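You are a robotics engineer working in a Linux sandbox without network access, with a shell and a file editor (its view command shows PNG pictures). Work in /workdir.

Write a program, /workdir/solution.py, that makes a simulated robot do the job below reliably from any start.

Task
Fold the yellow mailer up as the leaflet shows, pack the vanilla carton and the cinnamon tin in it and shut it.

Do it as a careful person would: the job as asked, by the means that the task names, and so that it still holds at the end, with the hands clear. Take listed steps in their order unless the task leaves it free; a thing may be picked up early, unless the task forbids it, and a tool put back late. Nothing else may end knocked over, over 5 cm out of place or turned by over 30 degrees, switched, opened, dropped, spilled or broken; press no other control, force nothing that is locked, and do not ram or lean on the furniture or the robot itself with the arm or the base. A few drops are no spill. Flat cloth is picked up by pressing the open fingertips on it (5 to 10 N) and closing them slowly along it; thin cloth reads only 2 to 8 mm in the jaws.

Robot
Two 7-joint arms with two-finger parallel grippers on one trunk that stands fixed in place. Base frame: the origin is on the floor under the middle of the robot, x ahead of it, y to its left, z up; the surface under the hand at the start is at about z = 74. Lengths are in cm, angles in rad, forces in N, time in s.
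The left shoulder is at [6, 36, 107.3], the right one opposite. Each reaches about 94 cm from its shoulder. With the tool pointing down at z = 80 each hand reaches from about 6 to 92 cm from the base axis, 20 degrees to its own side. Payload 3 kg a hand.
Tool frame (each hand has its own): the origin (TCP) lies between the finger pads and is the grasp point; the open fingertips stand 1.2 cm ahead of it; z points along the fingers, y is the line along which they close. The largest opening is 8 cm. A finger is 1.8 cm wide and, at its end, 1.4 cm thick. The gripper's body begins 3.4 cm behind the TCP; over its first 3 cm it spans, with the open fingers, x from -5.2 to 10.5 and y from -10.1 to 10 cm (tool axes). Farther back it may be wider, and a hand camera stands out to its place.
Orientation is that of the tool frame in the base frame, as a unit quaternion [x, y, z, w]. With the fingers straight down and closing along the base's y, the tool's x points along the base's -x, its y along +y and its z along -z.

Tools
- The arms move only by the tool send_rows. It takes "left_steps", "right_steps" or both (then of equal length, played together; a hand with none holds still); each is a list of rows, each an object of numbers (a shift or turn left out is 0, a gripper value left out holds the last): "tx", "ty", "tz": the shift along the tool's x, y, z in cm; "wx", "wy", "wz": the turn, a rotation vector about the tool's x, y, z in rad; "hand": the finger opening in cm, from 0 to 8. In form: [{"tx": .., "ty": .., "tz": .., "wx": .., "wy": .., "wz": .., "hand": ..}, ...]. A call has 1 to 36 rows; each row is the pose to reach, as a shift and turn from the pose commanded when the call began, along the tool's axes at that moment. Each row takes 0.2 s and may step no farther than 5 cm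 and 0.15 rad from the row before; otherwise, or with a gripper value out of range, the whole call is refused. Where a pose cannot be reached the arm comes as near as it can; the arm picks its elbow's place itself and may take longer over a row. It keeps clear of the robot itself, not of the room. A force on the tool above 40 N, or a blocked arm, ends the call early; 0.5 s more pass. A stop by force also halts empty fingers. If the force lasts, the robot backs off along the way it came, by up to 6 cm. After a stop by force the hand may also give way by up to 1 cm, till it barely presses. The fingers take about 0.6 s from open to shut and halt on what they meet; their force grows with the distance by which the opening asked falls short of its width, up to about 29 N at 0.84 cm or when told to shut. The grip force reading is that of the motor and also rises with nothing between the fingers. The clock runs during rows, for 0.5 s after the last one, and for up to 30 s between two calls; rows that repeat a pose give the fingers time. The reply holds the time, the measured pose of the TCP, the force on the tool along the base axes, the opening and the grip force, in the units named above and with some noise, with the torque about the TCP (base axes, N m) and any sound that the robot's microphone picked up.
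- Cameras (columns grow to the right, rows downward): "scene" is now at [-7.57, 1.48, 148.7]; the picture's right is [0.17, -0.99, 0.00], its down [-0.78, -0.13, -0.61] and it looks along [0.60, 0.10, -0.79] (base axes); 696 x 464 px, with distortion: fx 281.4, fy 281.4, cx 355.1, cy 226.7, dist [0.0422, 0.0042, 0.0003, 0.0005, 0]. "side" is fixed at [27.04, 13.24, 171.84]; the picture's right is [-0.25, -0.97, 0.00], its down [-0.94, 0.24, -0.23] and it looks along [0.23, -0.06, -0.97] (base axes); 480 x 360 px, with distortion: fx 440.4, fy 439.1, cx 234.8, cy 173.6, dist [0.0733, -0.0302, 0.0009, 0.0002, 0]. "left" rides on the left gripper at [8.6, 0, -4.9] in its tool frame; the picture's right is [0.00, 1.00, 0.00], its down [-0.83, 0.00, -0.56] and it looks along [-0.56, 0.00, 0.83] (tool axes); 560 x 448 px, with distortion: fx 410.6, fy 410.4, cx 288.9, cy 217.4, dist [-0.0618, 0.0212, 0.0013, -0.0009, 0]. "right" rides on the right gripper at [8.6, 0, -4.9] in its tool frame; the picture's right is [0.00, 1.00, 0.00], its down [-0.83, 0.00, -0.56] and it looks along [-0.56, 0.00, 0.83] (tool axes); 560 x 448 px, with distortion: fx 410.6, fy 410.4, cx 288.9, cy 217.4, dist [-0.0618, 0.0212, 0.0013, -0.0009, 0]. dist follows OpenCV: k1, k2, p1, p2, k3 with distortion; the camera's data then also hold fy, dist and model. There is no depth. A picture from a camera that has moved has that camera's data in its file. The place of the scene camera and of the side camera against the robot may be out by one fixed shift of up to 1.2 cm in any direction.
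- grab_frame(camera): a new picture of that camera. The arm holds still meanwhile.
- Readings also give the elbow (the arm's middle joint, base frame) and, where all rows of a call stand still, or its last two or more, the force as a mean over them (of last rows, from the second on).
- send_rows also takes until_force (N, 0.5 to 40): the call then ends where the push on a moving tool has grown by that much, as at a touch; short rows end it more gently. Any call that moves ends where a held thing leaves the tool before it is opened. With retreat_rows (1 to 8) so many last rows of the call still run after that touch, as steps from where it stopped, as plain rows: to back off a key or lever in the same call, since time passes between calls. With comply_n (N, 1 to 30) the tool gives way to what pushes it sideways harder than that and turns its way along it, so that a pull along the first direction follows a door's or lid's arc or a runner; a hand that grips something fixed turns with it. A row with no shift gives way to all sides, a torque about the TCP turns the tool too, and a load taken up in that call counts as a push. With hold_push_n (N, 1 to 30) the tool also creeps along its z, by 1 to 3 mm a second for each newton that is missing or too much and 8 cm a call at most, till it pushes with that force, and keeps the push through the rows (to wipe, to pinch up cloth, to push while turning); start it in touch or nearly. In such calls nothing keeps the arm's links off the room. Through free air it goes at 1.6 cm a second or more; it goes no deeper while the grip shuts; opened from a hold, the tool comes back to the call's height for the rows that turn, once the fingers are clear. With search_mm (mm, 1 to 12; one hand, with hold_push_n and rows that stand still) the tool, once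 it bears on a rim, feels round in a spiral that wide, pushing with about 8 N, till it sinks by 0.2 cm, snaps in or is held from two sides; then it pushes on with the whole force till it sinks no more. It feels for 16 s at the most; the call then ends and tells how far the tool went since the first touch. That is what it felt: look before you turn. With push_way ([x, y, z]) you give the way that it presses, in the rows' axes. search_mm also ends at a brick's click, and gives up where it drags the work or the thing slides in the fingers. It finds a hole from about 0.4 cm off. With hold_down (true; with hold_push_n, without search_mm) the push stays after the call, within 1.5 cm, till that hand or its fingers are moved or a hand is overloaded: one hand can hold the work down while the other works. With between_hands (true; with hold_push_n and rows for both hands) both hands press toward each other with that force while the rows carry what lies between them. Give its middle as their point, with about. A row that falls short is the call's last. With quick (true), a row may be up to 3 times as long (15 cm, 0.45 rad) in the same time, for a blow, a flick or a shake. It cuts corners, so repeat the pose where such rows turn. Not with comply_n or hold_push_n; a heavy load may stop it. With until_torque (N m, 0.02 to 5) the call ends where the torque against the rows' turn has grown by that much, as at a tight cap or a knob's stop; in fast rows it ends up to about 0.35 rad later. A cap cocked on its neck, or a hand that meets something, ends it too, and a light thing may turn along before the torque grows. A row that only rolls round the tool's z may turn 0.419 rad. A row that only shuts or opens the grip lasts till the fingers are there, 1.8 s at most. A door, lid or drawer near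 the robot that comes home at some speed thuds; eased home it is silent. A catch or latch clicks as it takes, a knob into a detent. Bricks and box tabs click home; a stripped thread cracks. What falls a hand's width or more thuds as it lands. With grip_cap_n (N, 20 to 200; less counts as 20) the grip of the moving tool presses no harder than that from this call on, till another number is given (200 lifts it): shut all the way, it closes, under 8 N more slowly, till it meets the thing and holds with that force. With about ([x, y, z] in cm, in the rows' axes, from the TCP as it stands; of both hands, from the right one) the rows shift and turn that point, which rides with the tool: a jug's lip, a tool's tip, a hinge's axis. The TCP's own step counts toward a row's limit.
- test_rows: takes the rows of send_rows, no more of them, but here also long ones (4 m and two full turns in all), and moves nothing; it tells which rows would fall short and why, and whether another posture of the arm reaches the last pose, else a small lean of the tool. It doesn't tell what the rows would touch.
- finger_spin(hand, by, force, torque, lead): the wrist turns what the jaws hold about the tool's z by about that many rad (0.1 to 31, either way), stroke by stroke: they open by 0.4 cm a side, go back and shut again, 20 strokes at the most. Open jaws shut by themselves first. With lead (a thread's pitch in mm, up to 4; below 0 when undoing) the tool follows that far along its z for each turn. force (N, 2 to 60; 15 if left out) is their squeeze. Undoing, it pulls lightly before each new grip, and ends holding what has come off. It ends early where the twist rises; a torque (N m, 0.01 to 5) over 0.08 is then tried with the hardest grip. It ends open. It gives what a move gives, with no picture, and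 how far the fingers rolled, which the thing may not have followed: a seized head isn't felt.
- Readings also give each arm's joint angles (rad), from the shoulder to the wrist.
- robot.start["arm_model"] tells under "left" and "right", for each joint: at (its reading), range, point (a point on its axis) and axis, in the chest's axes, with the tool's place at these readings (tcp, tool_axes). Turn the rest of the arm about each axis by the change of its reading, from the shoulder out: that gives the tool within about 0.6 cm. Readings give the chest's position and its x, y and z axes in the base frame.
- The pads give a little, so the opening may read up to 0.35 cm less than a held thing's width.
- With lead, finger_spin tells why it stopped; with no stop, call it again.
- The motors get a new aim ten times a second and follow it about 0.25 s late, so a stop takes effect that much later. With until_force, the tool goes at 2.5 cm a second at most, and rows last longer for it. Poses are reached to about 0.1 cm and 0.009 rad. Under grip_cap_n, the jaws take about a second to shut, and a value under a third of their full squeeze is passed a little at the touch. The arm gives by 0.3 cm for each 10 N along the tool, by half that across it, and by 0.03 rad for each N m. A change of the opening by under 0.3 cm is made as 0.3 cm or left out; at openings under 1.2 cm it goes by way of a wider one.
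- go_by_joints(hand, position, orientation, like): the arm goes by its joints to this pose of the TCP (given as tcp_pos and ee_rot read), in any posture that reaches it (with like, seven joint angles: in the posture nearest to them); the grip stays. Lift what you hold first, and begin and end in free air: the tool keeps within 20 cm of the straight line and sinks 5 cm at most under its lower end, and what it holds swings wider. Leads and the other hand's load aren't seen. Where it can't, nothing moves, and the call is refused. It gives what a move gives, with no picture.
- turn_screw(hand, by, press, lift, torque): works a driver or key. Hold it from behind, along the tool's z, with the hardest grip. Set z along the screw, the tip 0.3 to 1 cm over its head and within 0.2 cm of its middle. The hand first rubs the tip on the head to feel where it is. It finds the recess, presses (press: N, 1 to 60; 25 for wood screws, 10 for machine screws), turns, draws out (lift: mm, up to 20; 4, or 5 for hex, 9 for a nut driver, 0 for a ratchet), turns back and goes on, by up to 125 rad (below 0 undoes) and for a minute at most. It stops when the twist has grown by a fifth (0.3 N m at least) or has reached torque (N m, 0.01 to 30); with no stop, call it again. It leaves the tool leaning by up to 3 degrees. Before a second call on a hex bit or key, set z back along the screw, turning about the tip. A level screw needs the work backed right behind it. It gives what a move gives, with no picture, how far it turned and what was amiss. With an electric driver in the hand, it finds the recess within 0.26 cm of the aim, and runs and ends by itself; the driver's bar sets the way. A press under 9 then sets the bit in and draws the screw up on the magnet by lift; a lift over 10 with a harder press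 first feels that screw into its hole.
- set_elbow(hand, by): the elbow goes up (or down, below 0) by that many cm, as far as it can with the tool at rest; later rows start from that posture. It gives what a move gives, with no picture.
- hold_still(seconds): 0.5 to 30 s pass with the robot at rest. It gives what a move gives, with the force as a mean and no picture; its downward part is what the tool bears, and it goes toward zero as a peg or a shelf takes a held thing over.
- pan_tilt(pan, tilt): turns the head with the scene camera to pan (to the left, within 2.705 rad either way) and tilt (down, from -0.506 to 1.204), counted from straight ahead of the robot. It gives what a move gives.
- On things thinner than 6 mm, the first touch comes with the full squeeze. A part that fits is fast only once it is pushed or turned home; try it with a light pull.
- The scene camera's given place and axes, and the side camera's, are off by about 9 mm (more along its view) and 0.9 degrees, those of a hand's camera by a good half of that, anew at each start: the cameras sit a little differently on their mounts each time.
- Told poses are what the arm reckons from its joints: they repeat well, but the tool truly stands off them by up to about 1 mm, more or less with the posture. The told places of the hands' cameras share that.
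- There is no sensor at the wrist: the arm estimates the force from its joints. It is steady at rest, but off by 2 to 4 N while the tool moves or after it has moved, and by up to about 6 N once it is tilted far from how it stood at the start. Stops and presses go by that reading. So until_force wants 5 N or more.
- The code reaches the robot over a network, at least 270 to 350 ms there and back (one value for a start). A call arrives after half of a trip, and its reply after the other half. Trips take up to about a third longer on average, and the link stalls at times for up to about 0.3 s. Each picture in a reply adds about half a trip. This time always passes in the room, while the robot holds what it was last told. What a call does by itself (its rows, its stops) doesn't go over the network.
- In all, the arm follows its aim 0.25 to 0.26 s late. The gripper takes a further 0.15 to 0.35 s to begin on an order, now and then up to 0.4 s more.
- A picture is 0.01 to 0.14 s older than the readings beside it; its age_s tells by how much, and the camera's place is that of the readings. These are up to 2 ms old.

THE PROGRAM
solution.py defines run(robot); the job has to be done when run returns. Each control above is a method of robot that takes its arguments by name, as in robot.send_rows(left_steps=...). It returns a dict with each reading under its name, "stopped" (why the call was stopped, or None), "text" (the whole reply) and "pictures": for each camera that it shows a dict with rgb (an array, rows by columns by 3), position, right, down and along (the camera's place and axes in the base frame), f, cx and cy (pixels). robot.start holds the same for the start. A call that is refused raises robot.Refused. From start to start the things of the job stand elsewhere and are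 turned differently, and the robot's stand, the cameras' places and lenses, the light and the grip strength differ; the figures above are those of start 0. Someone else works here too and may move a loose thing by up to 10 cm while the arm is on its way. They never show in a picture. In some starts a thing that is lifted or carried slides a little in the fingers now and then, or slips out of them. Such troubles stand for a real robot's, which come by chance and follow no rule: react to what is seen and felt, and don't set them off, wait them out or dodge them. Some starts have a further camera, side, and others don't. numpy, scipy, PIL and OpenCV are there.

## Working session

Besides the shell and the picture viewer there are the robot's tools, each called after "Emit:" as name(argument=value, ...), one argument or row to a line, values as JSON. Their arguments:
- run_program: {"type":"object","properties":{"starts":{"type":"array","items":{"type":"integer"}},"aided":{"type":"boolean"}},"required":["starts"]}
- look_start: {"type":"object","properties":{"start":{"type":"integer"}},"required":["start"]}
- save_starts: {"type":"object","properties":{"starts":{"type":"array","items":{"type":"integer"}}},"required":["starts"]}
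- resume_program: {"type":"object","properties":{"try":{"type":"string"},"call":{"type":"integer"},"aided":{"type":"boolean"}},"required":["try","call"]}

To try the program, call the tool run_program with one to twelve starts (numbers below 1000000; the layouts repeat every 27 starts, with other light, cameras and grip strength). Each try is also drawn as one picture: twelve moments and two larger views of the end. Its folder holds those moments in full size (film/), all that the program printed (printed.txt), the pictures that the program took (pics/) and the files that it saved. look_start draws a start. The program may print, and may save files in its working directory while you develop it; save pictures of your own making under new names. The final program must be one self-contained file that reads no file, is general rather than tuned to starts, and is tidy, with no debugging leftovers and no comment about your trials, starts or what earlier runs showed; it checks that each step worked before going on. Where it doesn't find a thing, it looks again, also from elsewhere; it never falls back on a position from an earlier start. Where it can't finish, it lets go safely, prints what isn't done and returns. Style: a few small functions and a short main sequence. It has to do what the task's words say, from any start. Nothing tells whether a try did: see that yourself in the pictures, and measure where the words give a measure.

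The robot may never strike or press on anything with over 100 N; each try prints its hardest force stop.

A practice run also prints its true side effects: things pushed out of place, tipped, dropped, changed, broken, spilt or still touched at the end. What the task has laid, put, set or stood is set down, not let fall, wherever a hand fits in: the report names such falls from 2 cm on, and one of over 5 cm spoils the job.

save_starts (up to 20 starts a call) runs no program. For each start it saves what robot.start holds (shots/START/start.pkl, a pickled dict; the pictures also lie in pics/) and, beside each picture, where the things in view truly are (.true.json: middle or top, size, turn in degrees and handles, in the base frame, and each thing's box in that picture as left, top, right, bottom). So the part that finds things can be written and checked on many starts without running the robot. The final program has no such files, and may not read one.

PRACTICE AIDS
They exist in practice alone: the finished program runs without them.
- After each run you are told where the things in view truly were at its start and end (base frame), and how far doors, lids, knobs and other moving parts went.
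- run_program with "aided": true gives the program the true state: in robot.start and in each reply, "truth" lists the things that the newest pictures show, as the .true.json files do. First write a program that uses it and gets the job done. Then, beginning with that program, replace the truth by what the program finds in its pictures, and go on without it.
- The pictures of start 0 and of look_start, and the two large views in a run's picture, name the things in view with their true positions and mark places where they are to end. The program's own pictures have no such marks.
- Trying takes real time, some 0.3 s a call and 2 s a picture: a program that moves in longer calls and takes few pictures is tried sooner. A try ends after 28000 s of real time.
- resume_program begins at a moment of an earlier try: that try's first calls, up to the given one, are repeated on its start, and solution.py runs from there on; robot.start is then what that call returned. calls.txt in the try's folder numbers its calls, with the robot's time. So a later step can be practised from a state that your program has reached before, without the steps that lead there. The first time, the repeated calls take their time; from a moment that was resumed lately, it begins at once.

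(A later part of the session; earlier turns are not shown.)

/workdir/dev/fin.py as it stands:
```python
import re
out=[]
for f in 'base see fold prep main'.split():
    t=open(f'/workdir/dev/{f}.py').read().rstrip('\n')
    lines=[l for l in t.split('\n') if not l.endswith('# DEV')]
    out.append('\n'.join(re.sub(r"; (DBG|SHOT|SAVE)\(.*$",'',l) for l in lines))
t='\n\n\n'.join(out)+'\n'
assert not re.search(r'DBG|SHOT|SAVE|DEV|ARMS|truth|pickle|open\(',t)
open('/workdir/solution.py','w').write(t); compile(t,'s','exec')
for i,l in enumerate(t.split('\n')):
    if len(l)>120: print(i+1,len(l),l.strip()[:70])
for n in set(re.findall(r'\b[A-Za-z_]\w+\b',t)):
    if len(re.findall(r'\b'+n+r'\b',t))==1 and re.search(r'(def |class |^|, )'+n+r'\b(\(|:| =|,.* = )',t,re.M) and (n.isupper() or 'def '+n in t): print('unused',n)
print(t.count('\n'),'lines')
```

```bash
cd /workdir; tail -c +28800 solution.py | head -c 27000
```

```text
: [rest_pose(RIGHT, (1, 0, 0)), pin_pose(box, -2, 16)]})
    pin(arms, box, -2, 0.75)
    if still_there(eyes, box):
        arms.move({LEFT: [lifting(0, 0, 0.7, 8), lifting(0, 2.8, 0.5, 8)]}, step=1.5)
        arms.move({LEFT: [lifting(a, 2.3, np.interp(a, (0, 40), (-0.1, 0.1)), 8 - a / 10)
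                          for a in sweep(0, SLANT, 4)]})
        arms.move({LEFT: [lifting(SLANT, HEIGHT - HOLD_R, 0.1, 2), wall_pose(box, LEFT, SLANT, grip=0)]})
        arms.grip(LEFT, 0)
    if arms.pinches(LEFT):
        arms.move({RIGHT: [pin_pose(box, -2, 9)]})
        return True
    arms.grip(LEFT, 8)
    arms.move({LEFT: [lifting(SLANT, -3, 4, 8)]}, step=1.5)
    arms.move({RIGHT: [pin_pose(box, -2, 16), rest_pose(RIGHT, (1, 0, 0))]})
    arms.move({LEFT: way_in[:1]})
    arms.rest(LEFT, RIGHT)
    return False


def guide(arms, side, poses, **options):
    """Moves the pinched mailer; tells whether it got there and is still in the jaws."""
    return not arms.move({side: poses}, holder=side, **options) and arms.pinches(side)


def land(arms, side, poses):
    """Brings the pinched mailer down on the table; one that has slid in the jaws comes to bear hard on it."""
    landed = guide(arms, side, poses, until_force=20)
    return landed and arms.read(side, "contact_force")[2] < 15


def roll_back_wall(arms, lie, box):
    """Pins the lid and rolls the floor over it, which folds the back crease; tells whether the pinch held.

    This straightens the front crease, which is therefore bent again on the way back."""
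    _, angle, floor = lie
    way_out = [pin_pose(box, 24, 6), box.pose(RIGHT, (33, 22, 20), camera=(1, 1, 0)), rest_pose(RIGHT, (1, -1, 0))]
    if lie.box is not box:
        arms.move({LEFT: [wall_pose(frame.shifted((0, 0, 0.3)), LEFT, angle, floor) for frame in (lie.box, box)]}, 1.5)
        arms.move({RIGHT: way_out[:0:-1]})
    pin(arms, box, 24, 0.4)
    stops = (angle, floor), (90 + floor / 6, floor), (110, 110), (125, 143), (140, 57), ON_LID
    held = all(guide(arms, LEFT, [wall_pose(box, LEFT, *slopes) for slopes in sweep(start, end)])
               for start, end in zip(stops, stops[1:]))
    arms.move({RIGHT: way_out})
    arms.rest(RIGHT)
    return held


def set_down(arms, side, hold, lie, place):
    """Stands the pinched mailer on its floor at `place`, front wall upright; tells whether the pinch held."""
    def pose(box, lift, angle=90, floor=0):
        return wall_pose(box.shifted((0, 0, lift)), side, angle, floor, **hold)
    box, angle, floor = lie
    if floor:
        rolling = [pose(place, 0.3, *slopes) for slopes in sweep((55, 25), (80, 0))]
        way, last = [pose(box, 1.5, angle, floor), pose(place, 1.5, 60, 25), *rolling[:2]], rolling[2:]
    else:
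        way, last = [pose(box, 0.3, angle), pose(box, 0.3, max(angle, 80)), pose(place, 0.3, max(angle, 80))], []
    return guide(arms, side, way) and land(arms, side, [*last, pose(place, 0.3), pose(place, 0.15), pose(place, 0)])


def fold_ear(arms, box, side, back):
    """Sweeps an ear round its crease with a finger from the side, until it lies almost flat on its wall."""
    way, opening, behind, end = (-1, 0, -5.6, -0.6) if back else (1, 6, -3.0, 1.1)

    def finger(u, v, z=4.0):
        middle = v + 1.4 if back else v - opening / 2
        return flank_pose(box, side, (EAR_X + u, way * (middle - HALF_DEPTH), z), 19, opening)
    arms.move({side: [finger(9, behind, 9), finger(7, behind), finger(3.2, behind)]})
    arms.move({side: [finger(3.0, -2), finger(1.5, 1.3 if back else 2)]}, step=1)
    arms.move({side: [finger(-3.0, 1.3 if back else 2), finger(-3.2, end)]}, step=1)
    arms.move({side: [finger(-3.0, 1.5), finger(2, 1.5), finger(7, 1.5)]}, step=1)


def fold_ears(arms, box, side, *ears):
    arms.move({side: [side_pose(box, side)]})
    for ear in ears:
        fold_ear(arms, box, side, back=ear == "back")
    arms.move({side: [side_pose(box, side, 0)]})
    arms.rest(side)


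def hand_over(arms, box, side, hold):
    """The hand of this side takes the front wall, and the other lets go."""
    over = dict(hold, r=9)
    arms.move({side: [wall_pose(box.shifted((10 * side, -3, 8)), side, grip=3, **over),
                      wall_pose(box, side, **over), wall_pose(box, side, **hold)]}, step=2)
    arms.grip(side, 0)
    require(arms.pinches(side), "the front wall could not be handed over")
    arms.grip(-side, 3)
    p, r = arms.aim[-side]
    arms.move({-side: [(p + (0, 0, 6), r, None), (p + box.axes @ (-10 * side, -3, 14), r, None)]})
    arms.rest(-side)


def tip_outer_wall(arms, box, side, hold):
    """Rolls the box onto this side's outer wall and back, which leaves that wall raised; tells if the pinch held."""
    def way(start, end):
        crease = np.array([side * HALF_WIDTH, 0, MID])
        return [wall_pose(box.turned(crease, (0, side, 0), a), -side, **hold) for a in sweep(start, end, 2.5)]
    return guide(arms, -side, way(0, 55)) and guide(arms, -side, way(55, 10)) and land(arms, -side, way(10, 0))


def raise_outer_wall(arms, box, side):
    """Closed fingers go under the tipped side wall and push it up, which leaves it standing at a slant."""
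    def finger(r, angle, pitch=35):
        return flank_pose(box, side, (HALF_WIDTH + r * cos(angle), -1, 0.5 + r * sin(angle)), pitch, 0)
    way = [finger(np.interp(a, (5, 40, 65, 85), (11, 9.5, 8, 5)), a, np.interp(a, (65, 85), (35, 20)))
           for a in sweep(0, 85)]
    arms.move({side: [side_pose(box, side, -1, grip=0), finger(16, 12), finger(14.5, 4)]}, step=2)
    arms.move({side: way})
    arms.move({side: [finger(9, 35, 20), finger(16, 25), side_pose(box, side, -1, 16, 0)]})


def roll_inner_wall(arms, box, side):
    """One finger keeps the outer wall upright while the other rolls the inner wall over and down.

    The jaws shut as they rise, so that the wall's two tabs slide along the floor; the palm then presses them home."""
    clicks = arms.clicks

    def clamp(x, z, tilt, opening):
        middle = (x - opening / 2 * cos(tilt), -0.6, z + opening / 2 * sin(tilt))
        return box.pose(side, middle, (-sin(tilt), 0, -cos(tilt)), (0, -1, 0), opening)

    def jaws(z, opening):
        return *clamp(9.2, z, 0, 1.5)[:2], opening
    arms.move({side: [clamp(28, 14, 50, 0), clamp(24, 6, 50, 0), clamp(19, 5.5, 50, 0)]})
    arms.move({side: [clamp(14.5, 5.0, 52, 6), clamp(9.2, 5.0, 52, 6)]}, step=1)
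    arms.move({side: [clamp(9.1, 4.8, t, np.interp(t, (20, 52), (4.5, 6))) for t in sweep(52, 20)]})
    arms.move({side: [clamp(9.1, 2.6, 0, 4.3)]}, step=1)
    arms.move({side: [clamp(9.35, 2.9, -10, 4.3)] + [clamp(9.35, 2.7, -10, w) for w in sweep(4.3, 1.9, 0.3)]})
    for squeeze in (0.8, 0.7, 0.6, 0.7, 0.5, 0.3):
        arms.move({side: [jaws(2.4, 1.9)] * 3}, step=0.5)
        arms.move({side: [jaws(3.3, squeeze)] * 2}, step=0.1)
        if arms.read(side, "gripper_width") < 1.04:
            arms.move({side: [jaws(1.0, None)] * 2}, step=0.15)
        if arms.clicks >= clicks + 2:
            break
    arms.grip(side, 3)
    arms.move({side: [clamp(10.25, 1.8, -4, 3), clamp(10.25, 1.0, -4, 3)]}, step=0.3)
    arms.move({side: [clamp(10.25, 2.5, -4, 3), clamp(10, 9, 0, 3), clamp(20, 16, 0, 3)]})
    arms.rest(side)
    require(arms.clicks >= clicks + 2, f"the tabs of the {NAME[side]} wall did not click into their slots")


def trap_back_wall(arms, box, side, hold):
    """This side's hand pushes the back wall upright, and the holder's body comes down on the far back ear."""
    def finger(x, y, z=4.7):
        return flank_pose(box, side, (x, y + 4 + FINGER, z), 19, 8)

    def holder(angle):
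        return wall_pose(box.shifted((0, 0, np.interp(angle, (90, 93.3), (0, -0.4)))), -side, **dict(hold, angle=angle))
    arms.move({side: [side_pose(box, side, 8, grip=8), finger(18, 10, 9), finger(12, 10), finger(7.3, 10)]})
    arms.move({side: [finger(7.3, HALF_DEPTH + MID + 0.2)]}, step=0.7)
    arms.move({-side: [holder(a) for a in sweep(hold["angle"], 93.3, 1)]})
    arms.move({side: [finger(7.3, 8), finger(14, 8), finger(20, 8, 10), side_pose(box, side, 0, 16)]})


def crease_wing(arms, box, side):
    """A finger sweeps the lid's wing round, and the jaws press it flat on the lid."""
    def finger(u, v, opening=7.0):
        return flank_pose(box, side, (WING_X + u, HALF_DEPTH - v + opening / 2, 11.5), 10, opening)
    arms.move({side: [side_pose(box, side, 8, 16), finger(8, -3.2), finger(3.6, -3.2)]})
    arms.move({side: [finger(3.4, -2), finger(1.5, 2), finger(-3.0, 2.2), finger(-3.2, 2.0, 2.3)]}, step=1)
    arms.move({side: [finger(-3.2, w - 0.2, w) for w in sweep(2.3, 0.6, 0.3)] + [finger(-3.2, 0.1, 0)] * 4})
    folded = 0.5 < arms.read(side, "gripper_width") < 1.1
    arms.move({side: [finger(-3.2, 2.2, 3.2)] * 3 + [finger(2, 2.2, 3.2), finger(8, 2.2, 3.2)]}, step=1)
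    arms.rest(side)
    require(folded, f"the lid's {NAME[side]} wing was not folded")


def take_hold(arms, box, side, hold):
    """The open jaws come down astride the front wall, clear of the lid and of what is packed, and pinch it."""
    near, over = box.shifted((0, -2.8, 0)), dict(hold, r=7)
    way_in = (18 * side, 0, 10), (8 * side, -5.6, 6), (0, -5.6, 1)
    arms.move({side: [wall_pose(box.shifted(shift), side, grip=8, **over) for shift in way_in] +
                     [wall_pose(near, side, **over), wall_pose(near, side, **hold)]}, step=2)
    arms.move({side: [wall_pose(box, side, **hold)]}, step=1)
    arms.grip(side, 1.3)
    arms.grip(side, 0)
    require(arms.pinches(side), "the front wall could not be gripped")


def let_go(arms, box, side):
    """Opens the pinch and draws the hand out toward the robot."""
    arms.grip(side, 2)
    arms.grip(side, 8)
    p, r = arms.aim[side]
    arms.move({side: [(p + box.axes @ (0, -2.8, 0) - back * r[:, 2], r, 8) for back in (0, 4)]}, step=0.7)
    p, r = arms.aim[side]
    way_out = (0, -2.8, 1), (8 * side, -2.8, 6), (18 * side, 3, 10)
    arms.move({side: [(p + box.axes @ shift, r, None) for shift in way_out]})
    arms.rest(side)


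def lid_point(lid, tuck=0.0, along=0.0, out=MID):
    """A point beyond the tuck's crease, with the lid leaning forward and the tuck folded by these angles."""
    legs = (LID_LENGTH, lid), (along, lid + tuck), (out, lid + tuck - 90)
    return (0, HALF_DEPTH, MID + HEIGHT) + sum(length * np.array([0, -sin(a), cos(a)]) for length, a in legs)


def astride(box, side, front, tilt, opening, x=0.0):
    """Jaws across the lid, given by the inner edge of the front fingertip."""
    middle = np.array(front) + (x, opening / 2 * cos(tilt), opening / 2 * sin(tilt))
    return box.pose(side, middle, (0, sin(tilt), -cos(tilt)), (1, 0, 0), opening)


def on_tuck(box, side, lid, tuck, r, tilt, opening, x=0.0):
    """The front fingertip lies against the outside of the tuck flap, r from its crease."""
    middle = lid_point(lid, tuck, r, MID + FINGER / 2 * abs(cos(lid + tuck - tilt)))
    return astride(box, side, middle + FINGER / 2 * np.array([0, cos(tilt), sin(tilt)]), tilt, opening, x)


def crease_tuck(arms, box, side):
    """A finger sweeps the tuck flap forward while the lid leans on the other hand."""
    def finger(lid, tuck, r=None):
        return on_tuck(box, side, lid, tuck, r or np.interp(tuck, (0, 70), (2.8, 3.6)), -25, 6, 3)
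    over = astride(box, side, (0, 8, 28), -10, 4, 16)
    arms.move({side: [over, finger(-8, 0, 9), finger(-8, 0)]})
    arms.move({side: [finger(a, 0) for a in sweep(-8, 10, 3)] + [finger(10, t) for t in sweep(0, 100, 7)]})
    arms.move({side: [finger(t / 10, t) for t in sweep(100, 40, 12)] + [finger(0, 0, 9), over]})
    arms.rest(side)


def press_pose(box, side, lift):
    """Both fingertips on top of a side wall, clear of the lid's way."""
    return flank_pose(box, side, (8.1, -1, 7.12 + lift), 10, 6)


def hold_down(arms, box, side):
    arms.move({side: [side_pose(box, side, 0), press_pose(box.shifted((3 * side, 0, 0)), side, 1.5),
                      press_pose(box, side, 0.4)]})
    arms.move({side: [press_pose(box, side, -0.7)]}, step=0.1)


def lid_push(box, side, lid, opening=7.5):
    """The back fingertip lies on the middle of the lid, with the front one clear of the box."""
    back = lid_point(lid, 0, -5.0)
    return astride(box, side, back - opening * np.array([0, cos(16), sin(16)]), 16, opening)


def insert_tuck(arms, box, side):
    """One finger keeps the tuck folded while the other brings the lid down, until the tuck is behind the front wall."""
    folded = 114

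    def finger(tuck, r=3.7):
        return on_tuck(box, side, np.interp(tuck, (40, folded), (0, 15)), tuck, r, -20, 4.2)

    def clamp(lid):
        front, back = lid_point(lid, folded, 3.5), lid_point(lid, 0, -np.interp(lid, (15, 55), (3.7, 5.0)))
        _, y, z = back - front
        return astride(box, side, front, np.degrees(np.arctan2(z, y)), np.hypot(y, z))
    arms.move({side: [astride(box, side, (0, 6, 28), -10, 4.5, 16), finger(10, 9), finger(20)]})
    arms.move({side: [finger(t) for t in sweep(20, folded, 6)]})
    arms.move({side: [clamp(a) for a in sweep(15, 40, 3)]})
    arms.move({side: [clamp(a) for a in sweep(40, 56, 3)]})
    arms.move({side: [clamp(a) for a in sweep(56, 67, 2)]})
    arms.move({side: [lid_push(box, side, 67, w) for w in sweep(5.2, 7.5, 0.3)]})


def shut_lid(arms, box, side):
    """Starts the tuck behind the front wall while the other hand holds the box down, then pushes the lid home."""
    hold_down(arms, box, -side)
    insert_tuck(arms, box, side)
    arms.move({-side: [press_pose(box, -side, 1), side_pose(box, -side, 0)]}, step=1.5)
    arms.move({side: [lid_push(box, side, a) for a in sweep(67, 95, 2)]})
    arms.shift(side, (0, 0, 8))


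# ---------------------------------------------------------------- Finding things and making room

SHOULDER = np.array([6, 36])  # the left one
GRIP_HEIGHT = 0.75  # of the fingertips over an item's foot
HUB = np.array([0, 4.2, 0])  # the blank takes least room when it is turned about this point
HAND_CORNERS = np.array([(x, y * s, z) for s in (-1, 1) for x, y, z in (  # of the gripper's body, in the tool frame
    (2.8, 10.2, -6), (-2.8, 10.2, -6), (10.9, 1.8, -7), (9.3, 1.8, -4.7), (-5.2, 1.8, -4.8), (0, 5.4, 1.2))])
CORNERS = {"front": (13.47, -5.55), "rear": (13.47, 5.55), "wing": (7.27, 21.72)}  # hollows in the blank's outline


def clearance(table, pose):
    """How far a hand stays from the things behind and to the right of the table's clear part."""
    x, y, z = (HAND_CORNERS @ pose[1].T + pose[0]).T
    return min((y - table.right).min(), (table.back(y) + (z - TABLE_Z) / 4 - x).min())


def outward(side, pose):
    """How far the hand's camera is turned from facing the robot toward the hand's own side."""
    return np.degrees(np.arctan2(-side * pose[1][1, 0], -pose[1][0, 0]))


def cramped(side, pose):
    """Whether the hand is so near its own shoulder that the elbow is folded almost to its stop."""
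    return np.linalg.norm(pose[0][:2] - SHOULDER * (1, -side)) < 32.4


def lane(table):
    """The y at which the blank has room on both sides."""
    return np.clip(0, table.left - 48, table.left - 27)


def look_pose(side, target, azimuth, distance):
    """The hand's camera looks at the target from the robot's side, or from `azimuth` farther outward."""
    way = np.array([sin(azimuth), -cos(azimuth), 0])
    tip = way * (0.56 * distance - 8.6) + (0, 0, 0.83 * distance - 6.1)
    return Frame.flat(*target[:2], TABLE_Z, -90).pose(side, tip, camera=way, grip=8)


def look_from(arms, eyes, side, *where):
    arms.move({side: [look_pose(side, *where)]}, step=4.5)
    return eyes.look(side)


def survey(arms, eyes):
    """Looks at the blank from several places to learn how the cameras sit, and measures the table."""
    for _ in range(3):
        views = [eyes.look()]
        rough = match_blank(views[0])
        middle = np.minimum(rough.out(HUB), (60, 20, TABLE_Z))
        for side in NAME:
            for across, azimuth, distance in ((6, 0, 45), (-6, 0, 32), (-2, 120, 40)):
                views.append(look_from(arms, eyes, side, middle + (0, across * side, 0), azimuth, distance))
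            arms.rest(side)  # the arm's error depends on its posture, so it is felt in the one used for the work
            arms.move({side: [Frame.flat(*rough.origin, -90).pose(side, (0, 0, 12), grip=0)]}, step=4.5)
            arms.touch(side, TABLE_Z + CARD)
            arms.rest(side)
        quality = calibrate(views, list(eyes.errors.values()), rough)
        if quality > 0.5:
            return Table(views[0])
    raise GiveUp("the mailer was not found")


def views_of(arms, eyes, place):
    """The head's view, and for as long as more are wanted, views of this place from the hands that are free."""
    yield eyes.look()
    for side in filter(arms.resting, NAME):
        view = look_from(arms, eyes, side, place, 0, 48)
        arms.rest(side)
        yield view
    yield eyes.look()


def find_blank(arms, eyes, table):
    for view in views_of(arms, eyes, (table.front + 16, lane(table))):
        blank, share = refine(view, match_blank(view), BLANK_RIM)
        if share > 0.4:
            return blank
    raise GiveUp("the flat mailer was lost from sight")


def find_lie(arms, eyes, near):
    for azimuth in (70, 20):
        views = [eyes.look()]
        for side in NAME:
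            views.append(look_from(arms, eyes, side, near.origin, azimuth, 50))
            arms.rest(side)
        lie, area = match_lie(views, near)
        if area > 150:
            return lie
    raise GiveUp("the half-folded mailer was lost from sight")


def find_box(arms, eyes, near):
    for view in views_of(arms, eyes, near.origin):
        box, share = match_box(view, near)
        if share > 0.55:
            return box
    raise GiveUp("the folded mailer was lost from sight")


def still_there(eyes, blank):
    """Whether what the hands leave visible of the blank still lies in this place."""
    frame, share = refine(eyes.look(), blank, BLANK_RIM)
    return share > 0.15 and frame.near(blank, 0.6, 2)


def item_guesses(view, table, item):
    """Likely places of the item on the clear part of the table, within reach of the hand that takes it."""
    across = (-14, table.left - 2) if item.side == LEFT else (table.right + 1, 14)
    low, high = np.array([(table.front + 1, table.front + 48), across]).T
    return [place for place in search_item(view, item, low, high) if place[0] < table.back(place[1])]


def room(box, places, half_width=9.0):
    """How far the nearest of these places lies outside the folded box."""
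    outside = np.abs(box.into(places)[..., :2]) - (half_width, 5.6)
    return np.linalg.norm(outside.clip(0), axis=-1).min()


def close_views(arms, eyes, table, item, box):
    """Looks closely at likely patches, picked from the head's view and then from the hand's."""
    last = eyes.seen.get(item)
    for across in (None, 20, 0):
        if across is None:
            view = eyes.look()
        else:
            view = look_from(arms, eyes, item.side, (table.front + 20, -across * item.side), 0, 50)
        guesses = [guess for guess in item_guesses(view, table, item) if not box or room(box, guess) > 1]
        for guess in sorted(guesses, key=lambda p: last is None or np.linalg.norm(p - last) > 3)[:4]:
            distance = 40 if box and room(box, guess) < 16 else 25
            for azimuth in (0, 60):
                yield look_from(arms, eyes, item.side, guess, azimuth, distance), guess
        arms.rest(item.side)


def find_item(arms, eyes, table, item, box=None):
    """The first patch that shows the item's shape, colour and print, or else the best one without print."""
    best, found = 0.5, None
    for view, guess in close_views(arms, eyes, table, item, box):
        score, printed, place = match_item(view, item, guess)
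        if score > (0.42 if printed else best) and (not box or room(box, place.origin) > 1):
            best, found = score, place
            if printed:
                break
    require(found, f"the {item.name} was not found")
    eyes.seen[item] = found.origin
    return found


def item_pose(place, lift=0.0, grip=None, tilt=0.0, lean=0.0):
    """Grip across an item that lies at `place` with its length along that frame's y."""
    tips = np.array([0, -0.5, GRIP_HEIGHT + lift])
    place = place.turned(tips, (0, 1, 0), tilt).turned(tips, (1, 0, 0), lean)
    return place.pose(RIGHT, tips, camera=(0, -1, 0), grip=grip)


def choose_grip(table, item, place):
    """The best grip that keeps the hand off the things around: its frame, its lean, and whether it suits packing."""
    grips = []
    for spin, twist, lean in product((0, 180, 90, 270)[:4 if item is TIN else 2], (0, -20, 20), (0, -28)):
        frame = place.turned(np.zeros(3), (0, 0, 1), spin + twist)
        pose = item_pose(frame, lean=lean)
        if -65 < outward(item.side, pose) < 150 and not (spin % 180 and twist):
            cost = abs(twist) + abs(lean) + spin % 180 + abs(outward(item.side, pose) - 35) / 50
            grips.append((cost + 100 * max(0.5 - clearance(table, pose), 0), frame, lean, not (lean or spin % 180)))
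    return min(grips, key=lambda grip: grip[0])[1:]


def holds(arms, item):
    return ITEM_HEIGHT - 0.4 < arms.read(item.side, "gripper_width") < item.size[1] + 0.8


def pick(arms, item, frame, lean=0.0):
    """Grips the item lightly; tells whether it is in the jaws."""
    arms.move({item.side: [item_pose(frame, 13, 8, lean=lean), item_pose(frame, 1.6, lean=lean)]})
    if arms.move({item.side: [item_pose(frame, lean=lean)]}, step=0.4, until_force=8):
        return False
    arms.grip(item.side, 0, grip_cap_n=20)
    return holds(arms, item)


def release(arms, item):
    arms.grip(item.side, 8, grip_cap_n=200)
    arms.shift(item.side, (0, 0, 12))
    arms.rest(item.side)


def gap(blanks, places):
    """The distance from each place to the nearest of the blank's positions."""
    outline = cv2.convexHull(np.float32(OUTLINE)) if len(blanks) > 1 else np.float32(OUTLINE)
    return np.min([[-cv2.pointPolygonTest(outline, tuple(point[:2]), True) for point in blank.into(places)]
                   for blank in blanks], 0)


def stowing_place(table, item):
    """Where the item is out of the way while the mailer is folded."""
    y = np.clip(lane(table) - 25 * item.side, table.right + 11.5, table.left - 5)
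    return np.array([min(table.front + 33, table.back(y) - 5.5), y, TABLE_Z])


def choose_spot(eyes, table, item, path, yaws, lean):
    """The free place nearest to the item's stowing place where the hand has room."""
    home = stowing_place(table, item)
    places = home + [(x, y, 0) for x in range(-28, 8, 2) for y in range(-22, 23, 2)]
    x, y, _ = places.T
    places = places[(x > table.front + 4) & (x < np.minimum(table.back(y) - 5, 80 + lean / 3)) & (y < table.left - 3)]
    costs = np.linalg.norm(places - home, axis=1) + 30 * (6.5 - gap(path, places)).clip(0)
    for other in eyes.seen.keys() - {item}:
        costs += 30 * (13 - np.linalg.norm(places - eyes.seen[other], axis=1)).clip(0)
    spots = [(cost + yaw_cost, Frame.flat(*place, yaw))
             for cost, place in zip(costs, places) for yaw_cost, yaw in enumerate(yaws)]
    return min(spots, key=lambda spot: spot[0] - 50 * min(clearance(table, item_pose(spot[1], lean=lean)), 0))[1]


def stow(arms, eyes, table, item, path, box=None):
    """Lays an item toward the back of the table, beside the lane and off the blank's path."""
    for _ in range(4):
        frame, lean, _ = choose_grip(table, item, find_item(arms, eyes, table, item, box))
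        spot = choose_spot(eyes, table, item, path, (-90, frame.yaw) if lean else (-90,), lean)
        done = pick(arms, item, frame, lean)
        if done:
            inward = min(frame.origin[0], spot.origin[0]), max(frame.origin[1], spot.origin[1]), TABLE_Z
            way = [frame, Frame(inward, frame.axes), Frame(inward, spot.axes), spot]
            arms.move({item.side: [item_pose(place, 2.5, lean=lean) for place in way]})
            arms.move({item.side: [item_pose(spot, 0.05, lean=lean)]}, step=0.4, until_force=8)
            done = holds(arms, item)
        release(arms, item)
        if done:
            eyes.seen[item] = spot.origin
            return
    raise GiveUp(f"the {item.name} could not be moved out of the way")


def where_is(arms, eyes, table, item):
    """The item's place as last seen, if the head's view still shows it there; else it is sought anew."""
    last = eyes.seen.get(item)
    if last is None or not any(np.linalg.norm(p - last) < 2.5 for p in item_guesses(eyes.look(), table, item)):
        find_item(arms, eyes, table, item)
        arms.rest(item.side)
    return eyes.seen[item]


def depth(table, width):
    """How far back the table is clear within this distance of the lane."""
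    return table.back(lane(table) + np.arange(-width, width)).min()


def blank_path(table, blank, goal):
    """Frames that take the blank to where it has room to turn, turn it, and take it to its goal."""
    start, end = (np.r_[frame.out(HUB)[:2], wrap(frame.yaw + 90)] for frame in (blank, goal))
    middle = np.clip(depth(table, 15) - 26, table.front + 12, max(table.front + 12, 47)), lane(table)
    stops = [start, end] if abs(start[2]) < 25 else [start, np.r_[middle, start[2]], np.r_[middle, 0], end]
    path = [blank]
    for a, b in zip(stops, stops[1:]):
        for t in sweep(0, 1, 1 / max(1, np.linalg.norm((b - a) / (1.5, 1.5, 4)))):
            x, y, yaw = a + t * (b - a)
            path.append(Frame.flat(x, y, TABLE_Z, yaw - 90).shifted(-HUB))
    return path


def corner_pose(blank, flap, corner, camera, play=0.15, z=0.15):
    """Closed fingertips in a hollow corner of the blank's outline."""
    x, y = CORNERS[corner]
    half = (0.9, FINGER) if camera[0] else (FINGER, 0.9)
    return blank.pose(flap, (x + half[0] + play, y + np.sign(y) * (half[1] + play), z), camera=camera, grip=0)


def choose_corners(table, path):
    """The two opposite corners, one for each hand, with which the hands can follow the path farthest."""
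    def follow(side, corner):
        poses = list(takewhile(lambda pose: -30 < outward(side, pose) < 165 and clearance(table, pose) > 0,
                               (corner_pose(blank, *corner) for blank in path)))
        return len(poses) - sum(abs(outward(side, pose) - 60) for pose in poses) / (200 * len(path)), corner, poses
    cameras, choices = ((1, 0, 0), (-1, 0, 0), (0, 1, 0), (0, -1, 0)), []
    for far, flap, side, slant in product(("rear", "wing"), NAME, NAME, (1.1, 2.0)):
        best = {hand: max((follow(hand, (*corner, camera)) for camera in cameras), key=lambda way: way[0])
                for hand, corner in ((side, (flap, far)), (-side, (-flap, "front")))}
        apart = [left[0] - right[0] for left, right in zip(best[LEFT][2], best[RIGHT][2])]
        count = len(list(takewhile(lambda d: abs(d[0]) < slant * d[1], apart)))
        easy = not any(cramped(hand, pose) for hand, way in best.it
```

```bash
cd /workdir; cat runs/109_start27021/printed.txt; ls runs/109_start27021 runs/109_start27021/film; sed -n '120,260p' runs/109_start27021/calls.txt | cut -c1-200; cat dev/mk.sh dev/fin.sh; ls dev | tr '\n' ' '
```

```text
Not done: fold the mailer, pack the vanilla carton, pack the cinnamon tin, shut the mailer (a hand is blocked).
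runs/109_start27021:
calls.txt
film
film.png
pics
printed.txt
solution.py

runs/109_start27021/film:
00_0s.png
01_32s.png
02_70s.png
03_88s.png
04_116s.png
05_151s.png
06_154s.png
07_193s.png
08_264s.png
09_336s.png
10_398s.png
11_464s.png
120 255.4 s send_rows
121 258.4 s send_rows
122 261.2 s send_rows
123 263.7 s send_rows
124 265.9 s send_rows
125 269.2 s send_rows
126 271.0 s send_rows
127 274.7 s send_rows
128 275.7 s go_by_joints
129 276.7 s send_rows
130 281.9 s send_rows
131 286.3 s send_rows
132 288.3 s send_rows
133 294.1 s send_rows
134 295.9 s send_rows
135 297.5 s send_rows
136 299.7 s send_rows
137 302.9 s send_rows
138 303.9 s go_by_joints
139 306.0 s send_rows
140 309.6 s send_rows
141 312.6 s send_rows
142 315.0 s send_rows
143 317.2 s send_rows
144 320.6 s send_rows
145 322.4 s send_rows
146 326.0 s send_rows
147 327.0 s go_by_joints
148 329.6 s send_rows
149 335.8 s send_rows
150 337.6 s send_rows
151 339.5 s send_rows
152 342.4 s send_rows
153 346.3 s send_rows
154 347.6 s go_by_joints
155 348.6 s send_rows
156 354.0 s send_rows
157 356.2 s send_rows
158 358.8 s send_rows
159 362.2 s send_rows
160 364.8 s send_rows
161 369.2 s send_rows
162 372.0 s send_rows
163 376.2 s send_rows
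164 379.6 s send_rows
165 381.8 s send_rows
166 383.1 s send_rows
167 385.9 s send_rows
168 387.5 s send_rows
169 390.3 s send_rows
170 394.4 s send_rows
171 395.8 s send_rows
172 397.6 s send_rows
173 400.4 s send_rows
174 404.6 s send_rows
175 406.4 s send_rows
176 409.2 s send_rows
177 413.4 s send_rows
178 415.2 s send_rows
179 418.1 s send_rows
180 422.3 s send_rows
181 424.1 s send_rows
182 426.9 s send_rows
183 431.0 s send_rows
184 432.8 s send_rows
185 435.6 s send_rows
186 439.9 s send_rows
187 441.3 s send_rows
188 442.9 s send_rows
189 444.7 s send_rows
190 452.7 s send_rows
191 454.4 s send_rows
192 456.0 s send_rows
193 464.0 s send_rows
cd /workdir; for f in base see fold prep main dbg; do cat dev/$f.py; printf '\n\n'; done > solution.py; [ -n "$1" ] && cat $1 >> solution.py; python3 -m py_compile solution.py
python3 /workdir/dev/fin.py
a.st avg.npy b.st base.py base_v3.txt c.st cal.pkl d.st dbg.py dry.py e1.py ed.py eq.py f.sh fin.py fin.sh final_v1.py final_v2.py final_v3.py final_v4.py final_v5.py final_v6.py fold.py fold_v3.txt fold_v5a.txt good_051.py good_075.py k1.py k10.py k11.py k2.py k3.py k4.py k5.py k6.py k7.py k8.py k9.py kd.py kin.py lg.sh lib0.py lib1.py loc.py main.py mk.sh mont.py mont2.py prep.py prep_v3.txt room.py see.py sim.py sw.py t1.py t2.py t3.py t4.py t5.py tables.pkl v1.py v10.py v2.py v3.py v4.py v5.py v6.py v7.py v8.py v9.py viz.py vt.py x1.py x10.py x11.py x12.py x13.py x14.py x15.py x16.py x2.py x3.py x4.py x5.py x6.py x7.py x8.py x9.py y1.py y2.py y3.py y4.py 
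```

```bash
cd /workdir; tail -c +55700 solution.py; cat dev/dbg.py; cat dev/y4.py; cat dev/y3.py
```

```text
s(d[0]) < slant * d[1], apart)))
        easy = not any(cramped(hand, pose) for hand, way in best.items() for pose in way[2][:count])
        corners = {hand: way[1] for hand, way in best.items()}
        choices.append((count > 3 or count == len(path), easy, -slant, count, corners))
    *_, count, corners = max(choices, key=lambda choice: choice[:-1])
    return corners, path[:count]


def slide_blank(arms, eyes, table, path):
    """Cages the blank between two fingertips and guides it along as much of the path as they can."""
    corners, path = choose_corners(table, path)
    require(len(path) > 1, "the flat mailer lies where the hands cannot turn it")

    def way(*stations):
        return {side: [corner_pose(blank, *corner, *how) for blank, *how in stations]
                for side, corner in corners.items()}
    for side, (above,) in way((path[0], 1.2, 13)).items():
        arms.move({side: [(rest_pose(side)[0], *above[1:]), above]}, step=4.5)
    arms.move(way((path[0], 1.2, 0.8)))
    if still_there(eyes, path[0]):
        with suppress(GiveUp):  # a blocked slide ends where it is, and the caller plans the next one from there
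            arms.move(way((path[0], 1.2)), step=0.2)
            arms.move(way((path[0],)), step=0.5)
            arms.move(way(*[(blank,) for blank in path]))
            arms.move(way((path[-1], 0.8), (path[-1], 1.2, 1.5)), step=0.5)
    arms.move({side: [(p + (0, 0, 11), r, None), (rest_pose(side)[0], r, None)]
               for side, (p, r) in arms.aim.items()}, step=4.5)
    arms.rest(LEFT, RIGHT)


def bring_to_edge(arms, eyes, table):
    """Clears the items away and lays the blank so that its front wall overhangs the table's edge."""
    goal = Frame.flat(max(table.front + HALF_DEPTH, 36), lane(table), TABLE_Z, -90)
    for _ in range(14):
        places = {item: where_is(arms, eyes, table, item) for item in (TIN, CARTON)}
        blank = find_blank(arms, eyes, table)
        there = blank.near(goal, 0.8, 2.5)
        path = [blank] if there else blank_path(table, blank, goal)
        in_way = [item for item, place in places.items() if gap(path, [place])[0] < np.hypot(*item.size) / 2 + 0.5
                  or there and np.linalg.norm(place - stowing_place(table, item)) > 3]
        if in_way:
            stow(arms, eyes, table, in_way[0], path)
        elif there:
            return blank
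        else:
            slide_blank(arms, eyes, table, path)
    raise GiveUp("the flat mailer could not be brought to the table's edge")


# ---------------------------------------------------------------- Taking the mailer anew after a slip

def regain(arms, eyes, near, side, hold):
    """Lets go of a mailer that has slipped, finds it and pinches its front wall anew; returns how it lies.

    While the left hand holds it, the front wall still springs back; later a side wall keeps that upright."""
    slack = SLANT if side == LEFT else 90
    if arms.pinches(side) and arms.aim[side][0][2] < TABLE_Z + 8:
        eased = dict(hold, angle=slack, lean=hold.get("lean", 0) - 15)
        arms.move({side: [wall_pose(near.shifted((0, 0, 0.7)), side, **eased)]}, step=1, until_force=15)
    let_go(arms, near, side)
    if side == LEFT:
        lie = find_lie(arms, eyes, near)
        arms.swing(LEFT, wall_pose(lie.box.shifted((8, 0, 22)), LEFT), EDGE_POSTURE)
    else:
        lie = Lie(find_box(arms, eyes, near), 90, 0)
    lie = lie._replace(angle=max(lie.angle, slack))
    take_hold(arms, lie.box, side, dict(hold, angle=lie.angle, floor=lie.floor))
    return lie


def despite_slips(arms, eyes, side, hold, place, step, lie=None):
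    """Does a step that lifts the mailer and ends at `place`, and begins it again whenever the mailer slips."""
    for _ in range(4):
        if step(lie):
            return
        lie = regain(arms, eyes, place, side, hold)
    raise GiveUp("the mailer keeps slipping in the jaws")


def tip(arms, eyes, box, side, hold):
    """Gets this side's outer wall off the table while the other side's hand holds the mailer."""
    def step(lie):
        return (not lie or set_down(arms, -side, hold, lie, box)) and tip_outer_wall(arms, box, side, hold)
    despite_slips(arms, eyes, -side, hold, box, step)


# ---------------------------------------------------------------- Packing

FORWARD = 0.9  # items are gripped this far in front of their middle, so that the hand passes the lid's wing


def carry(arms, side, hold, place):
    arms.move({side: [wall_pose(place, side, **hold)]}, step=1.5)


def move_box(arms, side, box, place):
    hold = dict(x=5.5, lean=20, r=3)
    take_hold(arms, box, side, hold)
    carry(arms, side, hold, place)
    let_go(arms, place, side)


def fetch_back(arms, eyes, table, box, item):
    """Draws the box aside from an item that lies close to it, lays the item away, and puts the box back."""
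    aside = box.shifted((-14 * item.side, 0, 0))
    move_box(arms, -item.side, box, aside)
    stow(arms, eyes, table, item, [box], aside)
    move_box(arms, -item.side, find_box(arms, eyes, aside), box)
    return find_box(arms, eyes, box)


def take_up(arms, eyes, table, box, item):
    """Grips the item as packing needs it, after laying it anew if it lies awkwardly; returns the grip's frame."""
    for _ in range(6):
        frame, _, plain = choose_grip(table, item, find_item(arms, eyes, table, item, box))
        frame = frame.shifted((0, -FORWARD, 0))
        p, r, _ = item_pose(frame)
        if room(box, np.vstack([HAND_CORNERS, HAND_CORNERS / 2]) @ r.T + p, 12.8) < 1.2:
            arms.rest(item.side)
            box = fetch_back(arms, eyes, table, box, item)
        elif not plain:
            stow(arms, eyes, table, item, [box], box)
        elif pick(arms, item, frame):
            return frame
        else:
            release(arms, item)
    raise GiveUp(f"the {item.name} could not be picked up")


def put_in(arms, box, item, frame):
    """Carries the held item low round the lid's wing and over the side wall; tells whether it was set down inside."""
    side = item.side

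    def at(x, lift, tilt=0):
        return item_pose(box.shifted((x * side, 0.3 - FORWARD, CARD)), lift, tilt=-tilt * side)
    x, y, _ = box.into(frame.origin)
    wide = box.shifted((side * max(side * x, 24.5), y, 0))
    arms.move({side: [item_pose(frame, 2), item_pose(Frame(wide.origin, frame.axes), 2), item_pose(wide, 2),
                      at(24.5, 1.7), at(13.5, 7.5), at(3.1, 7.5, 6), at(3.1, 2.8, 6)]})
    if holds(arms, item):
        arms.move({side: [at(3.1, 0.45, 6)]}, step=0.4, until_force=10)
    set_down = holds(arms, item) and arms.pose(side)[0][2] < at(3.1, 1.3)[0][2]
    arms.grip(side, arms.read(side, "gripper_width") + 1, grip_cap_n=200)
    arms.move({side: [at(3.1, 8, 6), at(24, 14)]})
    arms.rest(side)
    return set_down


def pack(arms, eyes, table, box, item):
    """Goes on until the item lies in the box; returns where the box stands."""
    for _ in range(4):
        frame = take_up(arms, eyes, table, box, item)
        box = find_box(arms, eyes, box)
        set_down = put_in(arms, box, item, frame)
        box = find_box(arms, eyes, box)
        if set_down:
            return box
        if seen_inside(eyes.look(), box, item):
            print(f"The {item.name} slipped out of the jaws and fell into the box.")
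            return box
        box = fetch_back(arms, eyes, table, box, item)
    raise GiveUp(f"the {item.name} could not be packed")


# ---------------------------------------------------------------- The job

def work_place(table, space):
    """A place for the box at which the table is clear for this far to its right."""
    y = max(-2, table.right + space)
    return Frame.flat(min(max(table.front + 11, 50), depth(table, 20) - 24.5), y, TABLE_Z, min(y - 88, -85))


def fold_long_walls(arms, eyes, table, place):
    """Raises the front and back walls; the left hand ends holding the mailer by its front wall at `place`."""
    for _ in range(3):
        blank = bring_to_edge(arms, eyes, table)
        if take_front_wall(arms, eyes, blank):
            break
    require(arms.pinches(LEFT), "the front wall could not be lifted")
    despite_slips(arms, eyes, LEFT, {}, blank, lambda lie: roll_back_wall(arms, lie, blank), Lie(blank, SLANT, 0))
    despite_slips(arms, eyes, LEFT, {}, place, lambda lie: set_down(arms, LEFT, {}, lie, place), Lie(blank, *ON_LID))


def fold_right_side(arms, eyes, place, middle):
    """Folds the right ears in and locks the right wall over them; the left back ear is needed to hold the back wall."""
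    carry(arms, LEFT, {}, place)
    fold_ears(arms, place, RIGHT, "front", "back")
    carry(arms, LEFT, {}, middle)
    tip(arms, eyes, middle, RIGHT, {})
    hold = dict(lean=20)
    hand_over(arms, middle, RIGHT, hold)
    arms.move({RIGHT: [wall_pose(middle, RIGHT, a, **hold) for a in sweep(90, 60)]})
    fold_ears(arms, middle, LEFT, "back")
    arms.move({RIGHT: [wall_pose(middle, RIGHT, a, **hold) for a in sweep(60, 85)]})
    hold = dict(angle=85, x=7.4, r=1.4, lean=8)
    hand_over(arms, middle, LEFT, hold)
    carry(arms, LEFT, hold, place)
    trap_back_wall(arms, place, RIGHT, hold)
    raise_outer_wall(arms, place, RIGHT)
    roll_inner_wall(arms, place, RIGHT)
    hold = dict(hold, angle=90)
    arms.move({LEFT: [wall_pose(place, LEFT, **hold)]}, step=0.2)
    carry(arms, LEFT, hold, middle)


def fold_left_side(arms, eyes, middle, place):
    """Folds the last ear in, locks the left wall, and leaves the open box standing at `place`."""
    hold = dict(lean=20, x=5.5)
    hand_over(arms, middle, RIGHT, hold)
    fold_ears(arms, middle, LEFT, "front")
    tip(arms, eyes, middle, LEFT, hold)
    raise_outer_wall(arms, middle, LEFT)
    roll_inner_wall(arms, middle, LEFT)
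    carry(arms, RIGHT, hold, place)
    let_go(arms, place, RIGHT)


def fold(arms, eyes, table):
    """Folds the mailer into an open box, and returns where that stands."""
    middle, wide, place = (work_place(table, space) for space in (0, 43, 39))
    fold_long_walls(arms, eyes, table, middle)
    fold_right_side(arms, eyes, wide, middle)
    fold_left_side(arms, eyes, middle, place)
    return place


def shut(arms, eyes, box, place):
    """Creases the lid's wings and tuck flap while the other hand holds the box in its place, and shuts the lid."""
    for side, hold in ((RIGHT, dict(x=5, lean=28, r=3.1)), (LEFT, dict(x=4, lean=-12, r=3))):
        take_hold(arms, box, side, hold)
        carry(arms, side, hold, place)
        crease_wing(arms, place, -side)
        if side == RIGHT:
            crease_tuck(arms, place, LEFT)
        let_go(arms, place, side)
        box = find_box(arms, eyes, place)
    shut_lid(arms, box, LEFT)
    arms.rest(LEFT, RIGHT)
    require(any(looks_shut(view, box) for view in views_of(arms, eyes, box.origin)), "the lid is not seen to be shut")


def stand_clear(arms):
    """Sets down whatever is held, opens both hands and lifts them off the work."""
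    for side in NAME:
        width = arms.read(side, "gripper_width")
        if arms.read(side, "gripper_force") > 5 and width > 0.15:
            arms.shift(side, (0, 0, TABLE_Z + GRIP_HEIGHT + TIP - arms.aim[side][0][2]), step=0.1, until_force=8)
        arms.grip(side, min(width + 1.5, 8), grip_cap_n=200)
        p, r = arms.aim[side]
        if p[2] < TABLE_Z + 21:
            arms.move({side: [(p - 6 * r[:, 2] + (0, 0, up), r, None) for up in (0, 12)]}, step=1, until_force=15)


def run(robot):
    arms, eyes = Arms(robot), Eyes(robot)
    left_to_do = ["fold the mailer", "pack the vanilla carton", "pack the cinnamon tin", "shut the mailer"]
    try:
        arms.rest(LEFT, RIGHT)
        table = survey(arms, eyes)
        box = place = fold(arms, eyes, table)
        left_to_do.pop(0)
        for item in (CARTON, TIN):
            box = pack(arms, eyes, table, box, item)
            left_to_do.pop(0)
        shut(arms, eyes, box, place)
        print("Done: the mailer is folded, packed and shut.")
    except (GiveUp, robot.Refused) as reason:
        print(f"Not done: {', '.join(left_to_do)} ({reason}).")
        with suppress(GiveUp, robot.Refused):
            stand_clear(arms)
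import pickle
ARMS=None; POS={}; LAST={}; LOG=open('log.txt','w'); NCALL=[0]
SKIP=set('tuck0 tuck3 shut2 shut3 shut5 shut7 135 under 100 90 air ear0 ear1 ear3 behind slant wing0 wing2 shut0 open 45 caged tipped both left ear2 wing4 wide around off wings ear'.split())
def print(*a):
    t=' '.join(map(str,a)); LOG.write(t+'\n'); LOG.flush()
    if t.startswith(('Not done','Done','The ')): __import__('builtins').print(t)
NEAR={}
def FINE():
    T=ARMS.robot.start.get('truth',[]); T=T if isinstance(T,list) else T['things']
    return any(t['name']=='grater housing' and t['centre'][1]>-35 for t in T)
def SAVE(name,x): pickle.dump(x.__dict__ if hasattr(x,'__dict__') else x,open(name+'.pkl','wb'))
def DBG(tag,want=None):
    q=ARMS.reply
    if (tag in SKIP and not FINE()) or 'truth' not in ARMS.robot.start: return
    r=ARMS.robot.grab_frame(camera='side' if 'side' in CAMS else 'scene'); T=r['truth']; T=T if isinstance(T,list) else T['things']
    m=[t for t in T if t['name']=='yellow mailer']; a={''.join(w[0] for w in t['name'].split()[2:]):t['now'] for t in T if 'now' in t and 'mailer' in t['name']}
    a={k:v for k,v in sorted(a.items()) if abs(v-LAST.get(k,0))>(0.6 if k in ('bw','fw','rwt','lwt') and v>65 else 3)}; LAST.update(a); ch=' '.join(f'{k}={v if k in ("bw","fw") else round(v)}' for k,v in a.items())
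    f=lambda h:'%s %s'%(','.join('%d'%round(v) for v in q[h+'_contact_force']),q[h+'_gripper_width'])
    if m and want is not None: p='err %.2f %.2f yaw %.1f'%(*want.into(m[0]['centre'])[:2],wrap(m[0]['yaw']-want.yaw))
    else: p='%.1f %.1f %.1f y%.0f t%.0f'%(*m[0]['centre'],m[0]['yaw'],m[0]['tilt']) if m else ''
    it=''
    for t in T:
        if t['name'] in ('grater housing','shredding drum','yellow dish','grater base','grater column'):
            k=(*t['centre'],t['yaw'])
            if NEAR.setdefault(t['name'],k)!=k: it+=' NUDGE %s %s'%(t['name'],k); NEAR[t['name']]=k
    for t in T:
        if t['name'] not in ('yellow mailer',) and 'centre' in t and 'now' not in t:
            c=np.array(t['centre'])
            if t['name'] in POS and np.linalg.norm(c-POS[t['name']])>0.8: it+=' [%s %.1f %.1f %.1f y%.0f t%.0f]'%(t['name'][:7],*c,t['yaw'],t.get('tilt',0))
            if t['name'] not in POS or np.linalg.norm(c-POS[t['name']])>0.8: POS[t['name']]=c
    print('%.0f'%q['t'],tag,p,ch,'L',f('left'),'R',f('right'),it)
def SHOT(name,cam):
    if 'truth' not in ARMS.robot.start: return
    r=ARMS.robot.grab_frame(camera=cam); p=r['pictures'][cam]; p['truth']=r.get('truth'); pickle.dump(p,open(name+'.pkl','wb'))
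def ANG(tag,*keys):
    a={}
    for cam in CAMS_ORDER():
        T=ARMS.robot.grab_frame(camera=cam)['truth']; T=T if isinstance(T,list) else T['things']
        a.update({''.join(w[0] for w in t['name'].split()[2:]):t['now'] for t in T if 'now' in t and 'mailer' in t['name']})
        if all(k in a for k in keys): break
    f=lambda h:'%s %s'%(','.join('%d'%round(v) for v in ARMS.read(h,'contact_force')),ARMS.read(h,'gripper_width'))
    print(tag,*[f'{k}={a.get(k)}' for k in keys],'L',f(LEFT),'R',f(RIGHT))
def CAMS_ORDER(): return [c for c in ('side','scene') if c in CAMS or c=='scene']
def BEGIN(robot,side=True):
    global ARMS,CAMS; ARMS=Arms(robot); CAMS=['side']*side; robot.start.setdefault('truth',[]); return ARMS,Eyes(robot)
def TABLE(run):
    t=Table.__new__(Table); t.__dict__.update(pickle.load(open(f'/workdir/runs/{run}/table.pkl','rb'))); return t
NPIC=[0]
def KEEP(views,near,eyes):
    T=[]
    if 'truth' in ARMS.robot.start:
        for cam in CAMS_ORDER():
            t=ARMS.robot.grab_frame(camera=cam)['truth']; T+=t if isinstance(t,list) else t['things']
    NPIC[0]+=1; pickle.dump(dict(views=[(v.picture,v.error) for v in views],near=(near.origin,near.axes),truth=T),open('lie%d.pkl'%NPIC[0],'wb'))
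def run(robot):
    arms,eyes=BEGIN(robot)
    def tell(cam):
        T=robot.grab_frame(camera=cam)['truth']; T=T if isinstance(T,list) else T['things']
        print(cam,[(t['name'][14:],t['now']) for t in T if 'now' in t and 'mailer' in t['name']])
    tell('scene'); tell('side')
    for az,d in ((100,30),(140,32)):
        arms.move({RIGHT:[look_pose(RIGHT,(53,-10),az,d)]},step=4.5); tell('right')
import sys
_send=Arms._send
def send(self,ways,options):
    r=_send(self,ways,options); q=self.reply
    f=sys._getframe(1); nm=[]
    while f and f.f_code.co_name!='run': nm.append(f.f_code.co_name); f=f.f_back
    if 'passed its limit' in q['text']: print('FORCE',nm,q['left_tcp_pos'],q['right_tcp_pos'])
    if 'touch' in nm and 'shift' in nm: print('posture',[q[NAME[s]+'_joint angles'] for s in ways])
    return r
Arms._send=send
_b=bring_to_edge
def bring_to_edge(*a):
    _b(*a); raise SystemExit
_run=run
def run(robot):
    try: _run(robot)
    except SystemExit: pass
```

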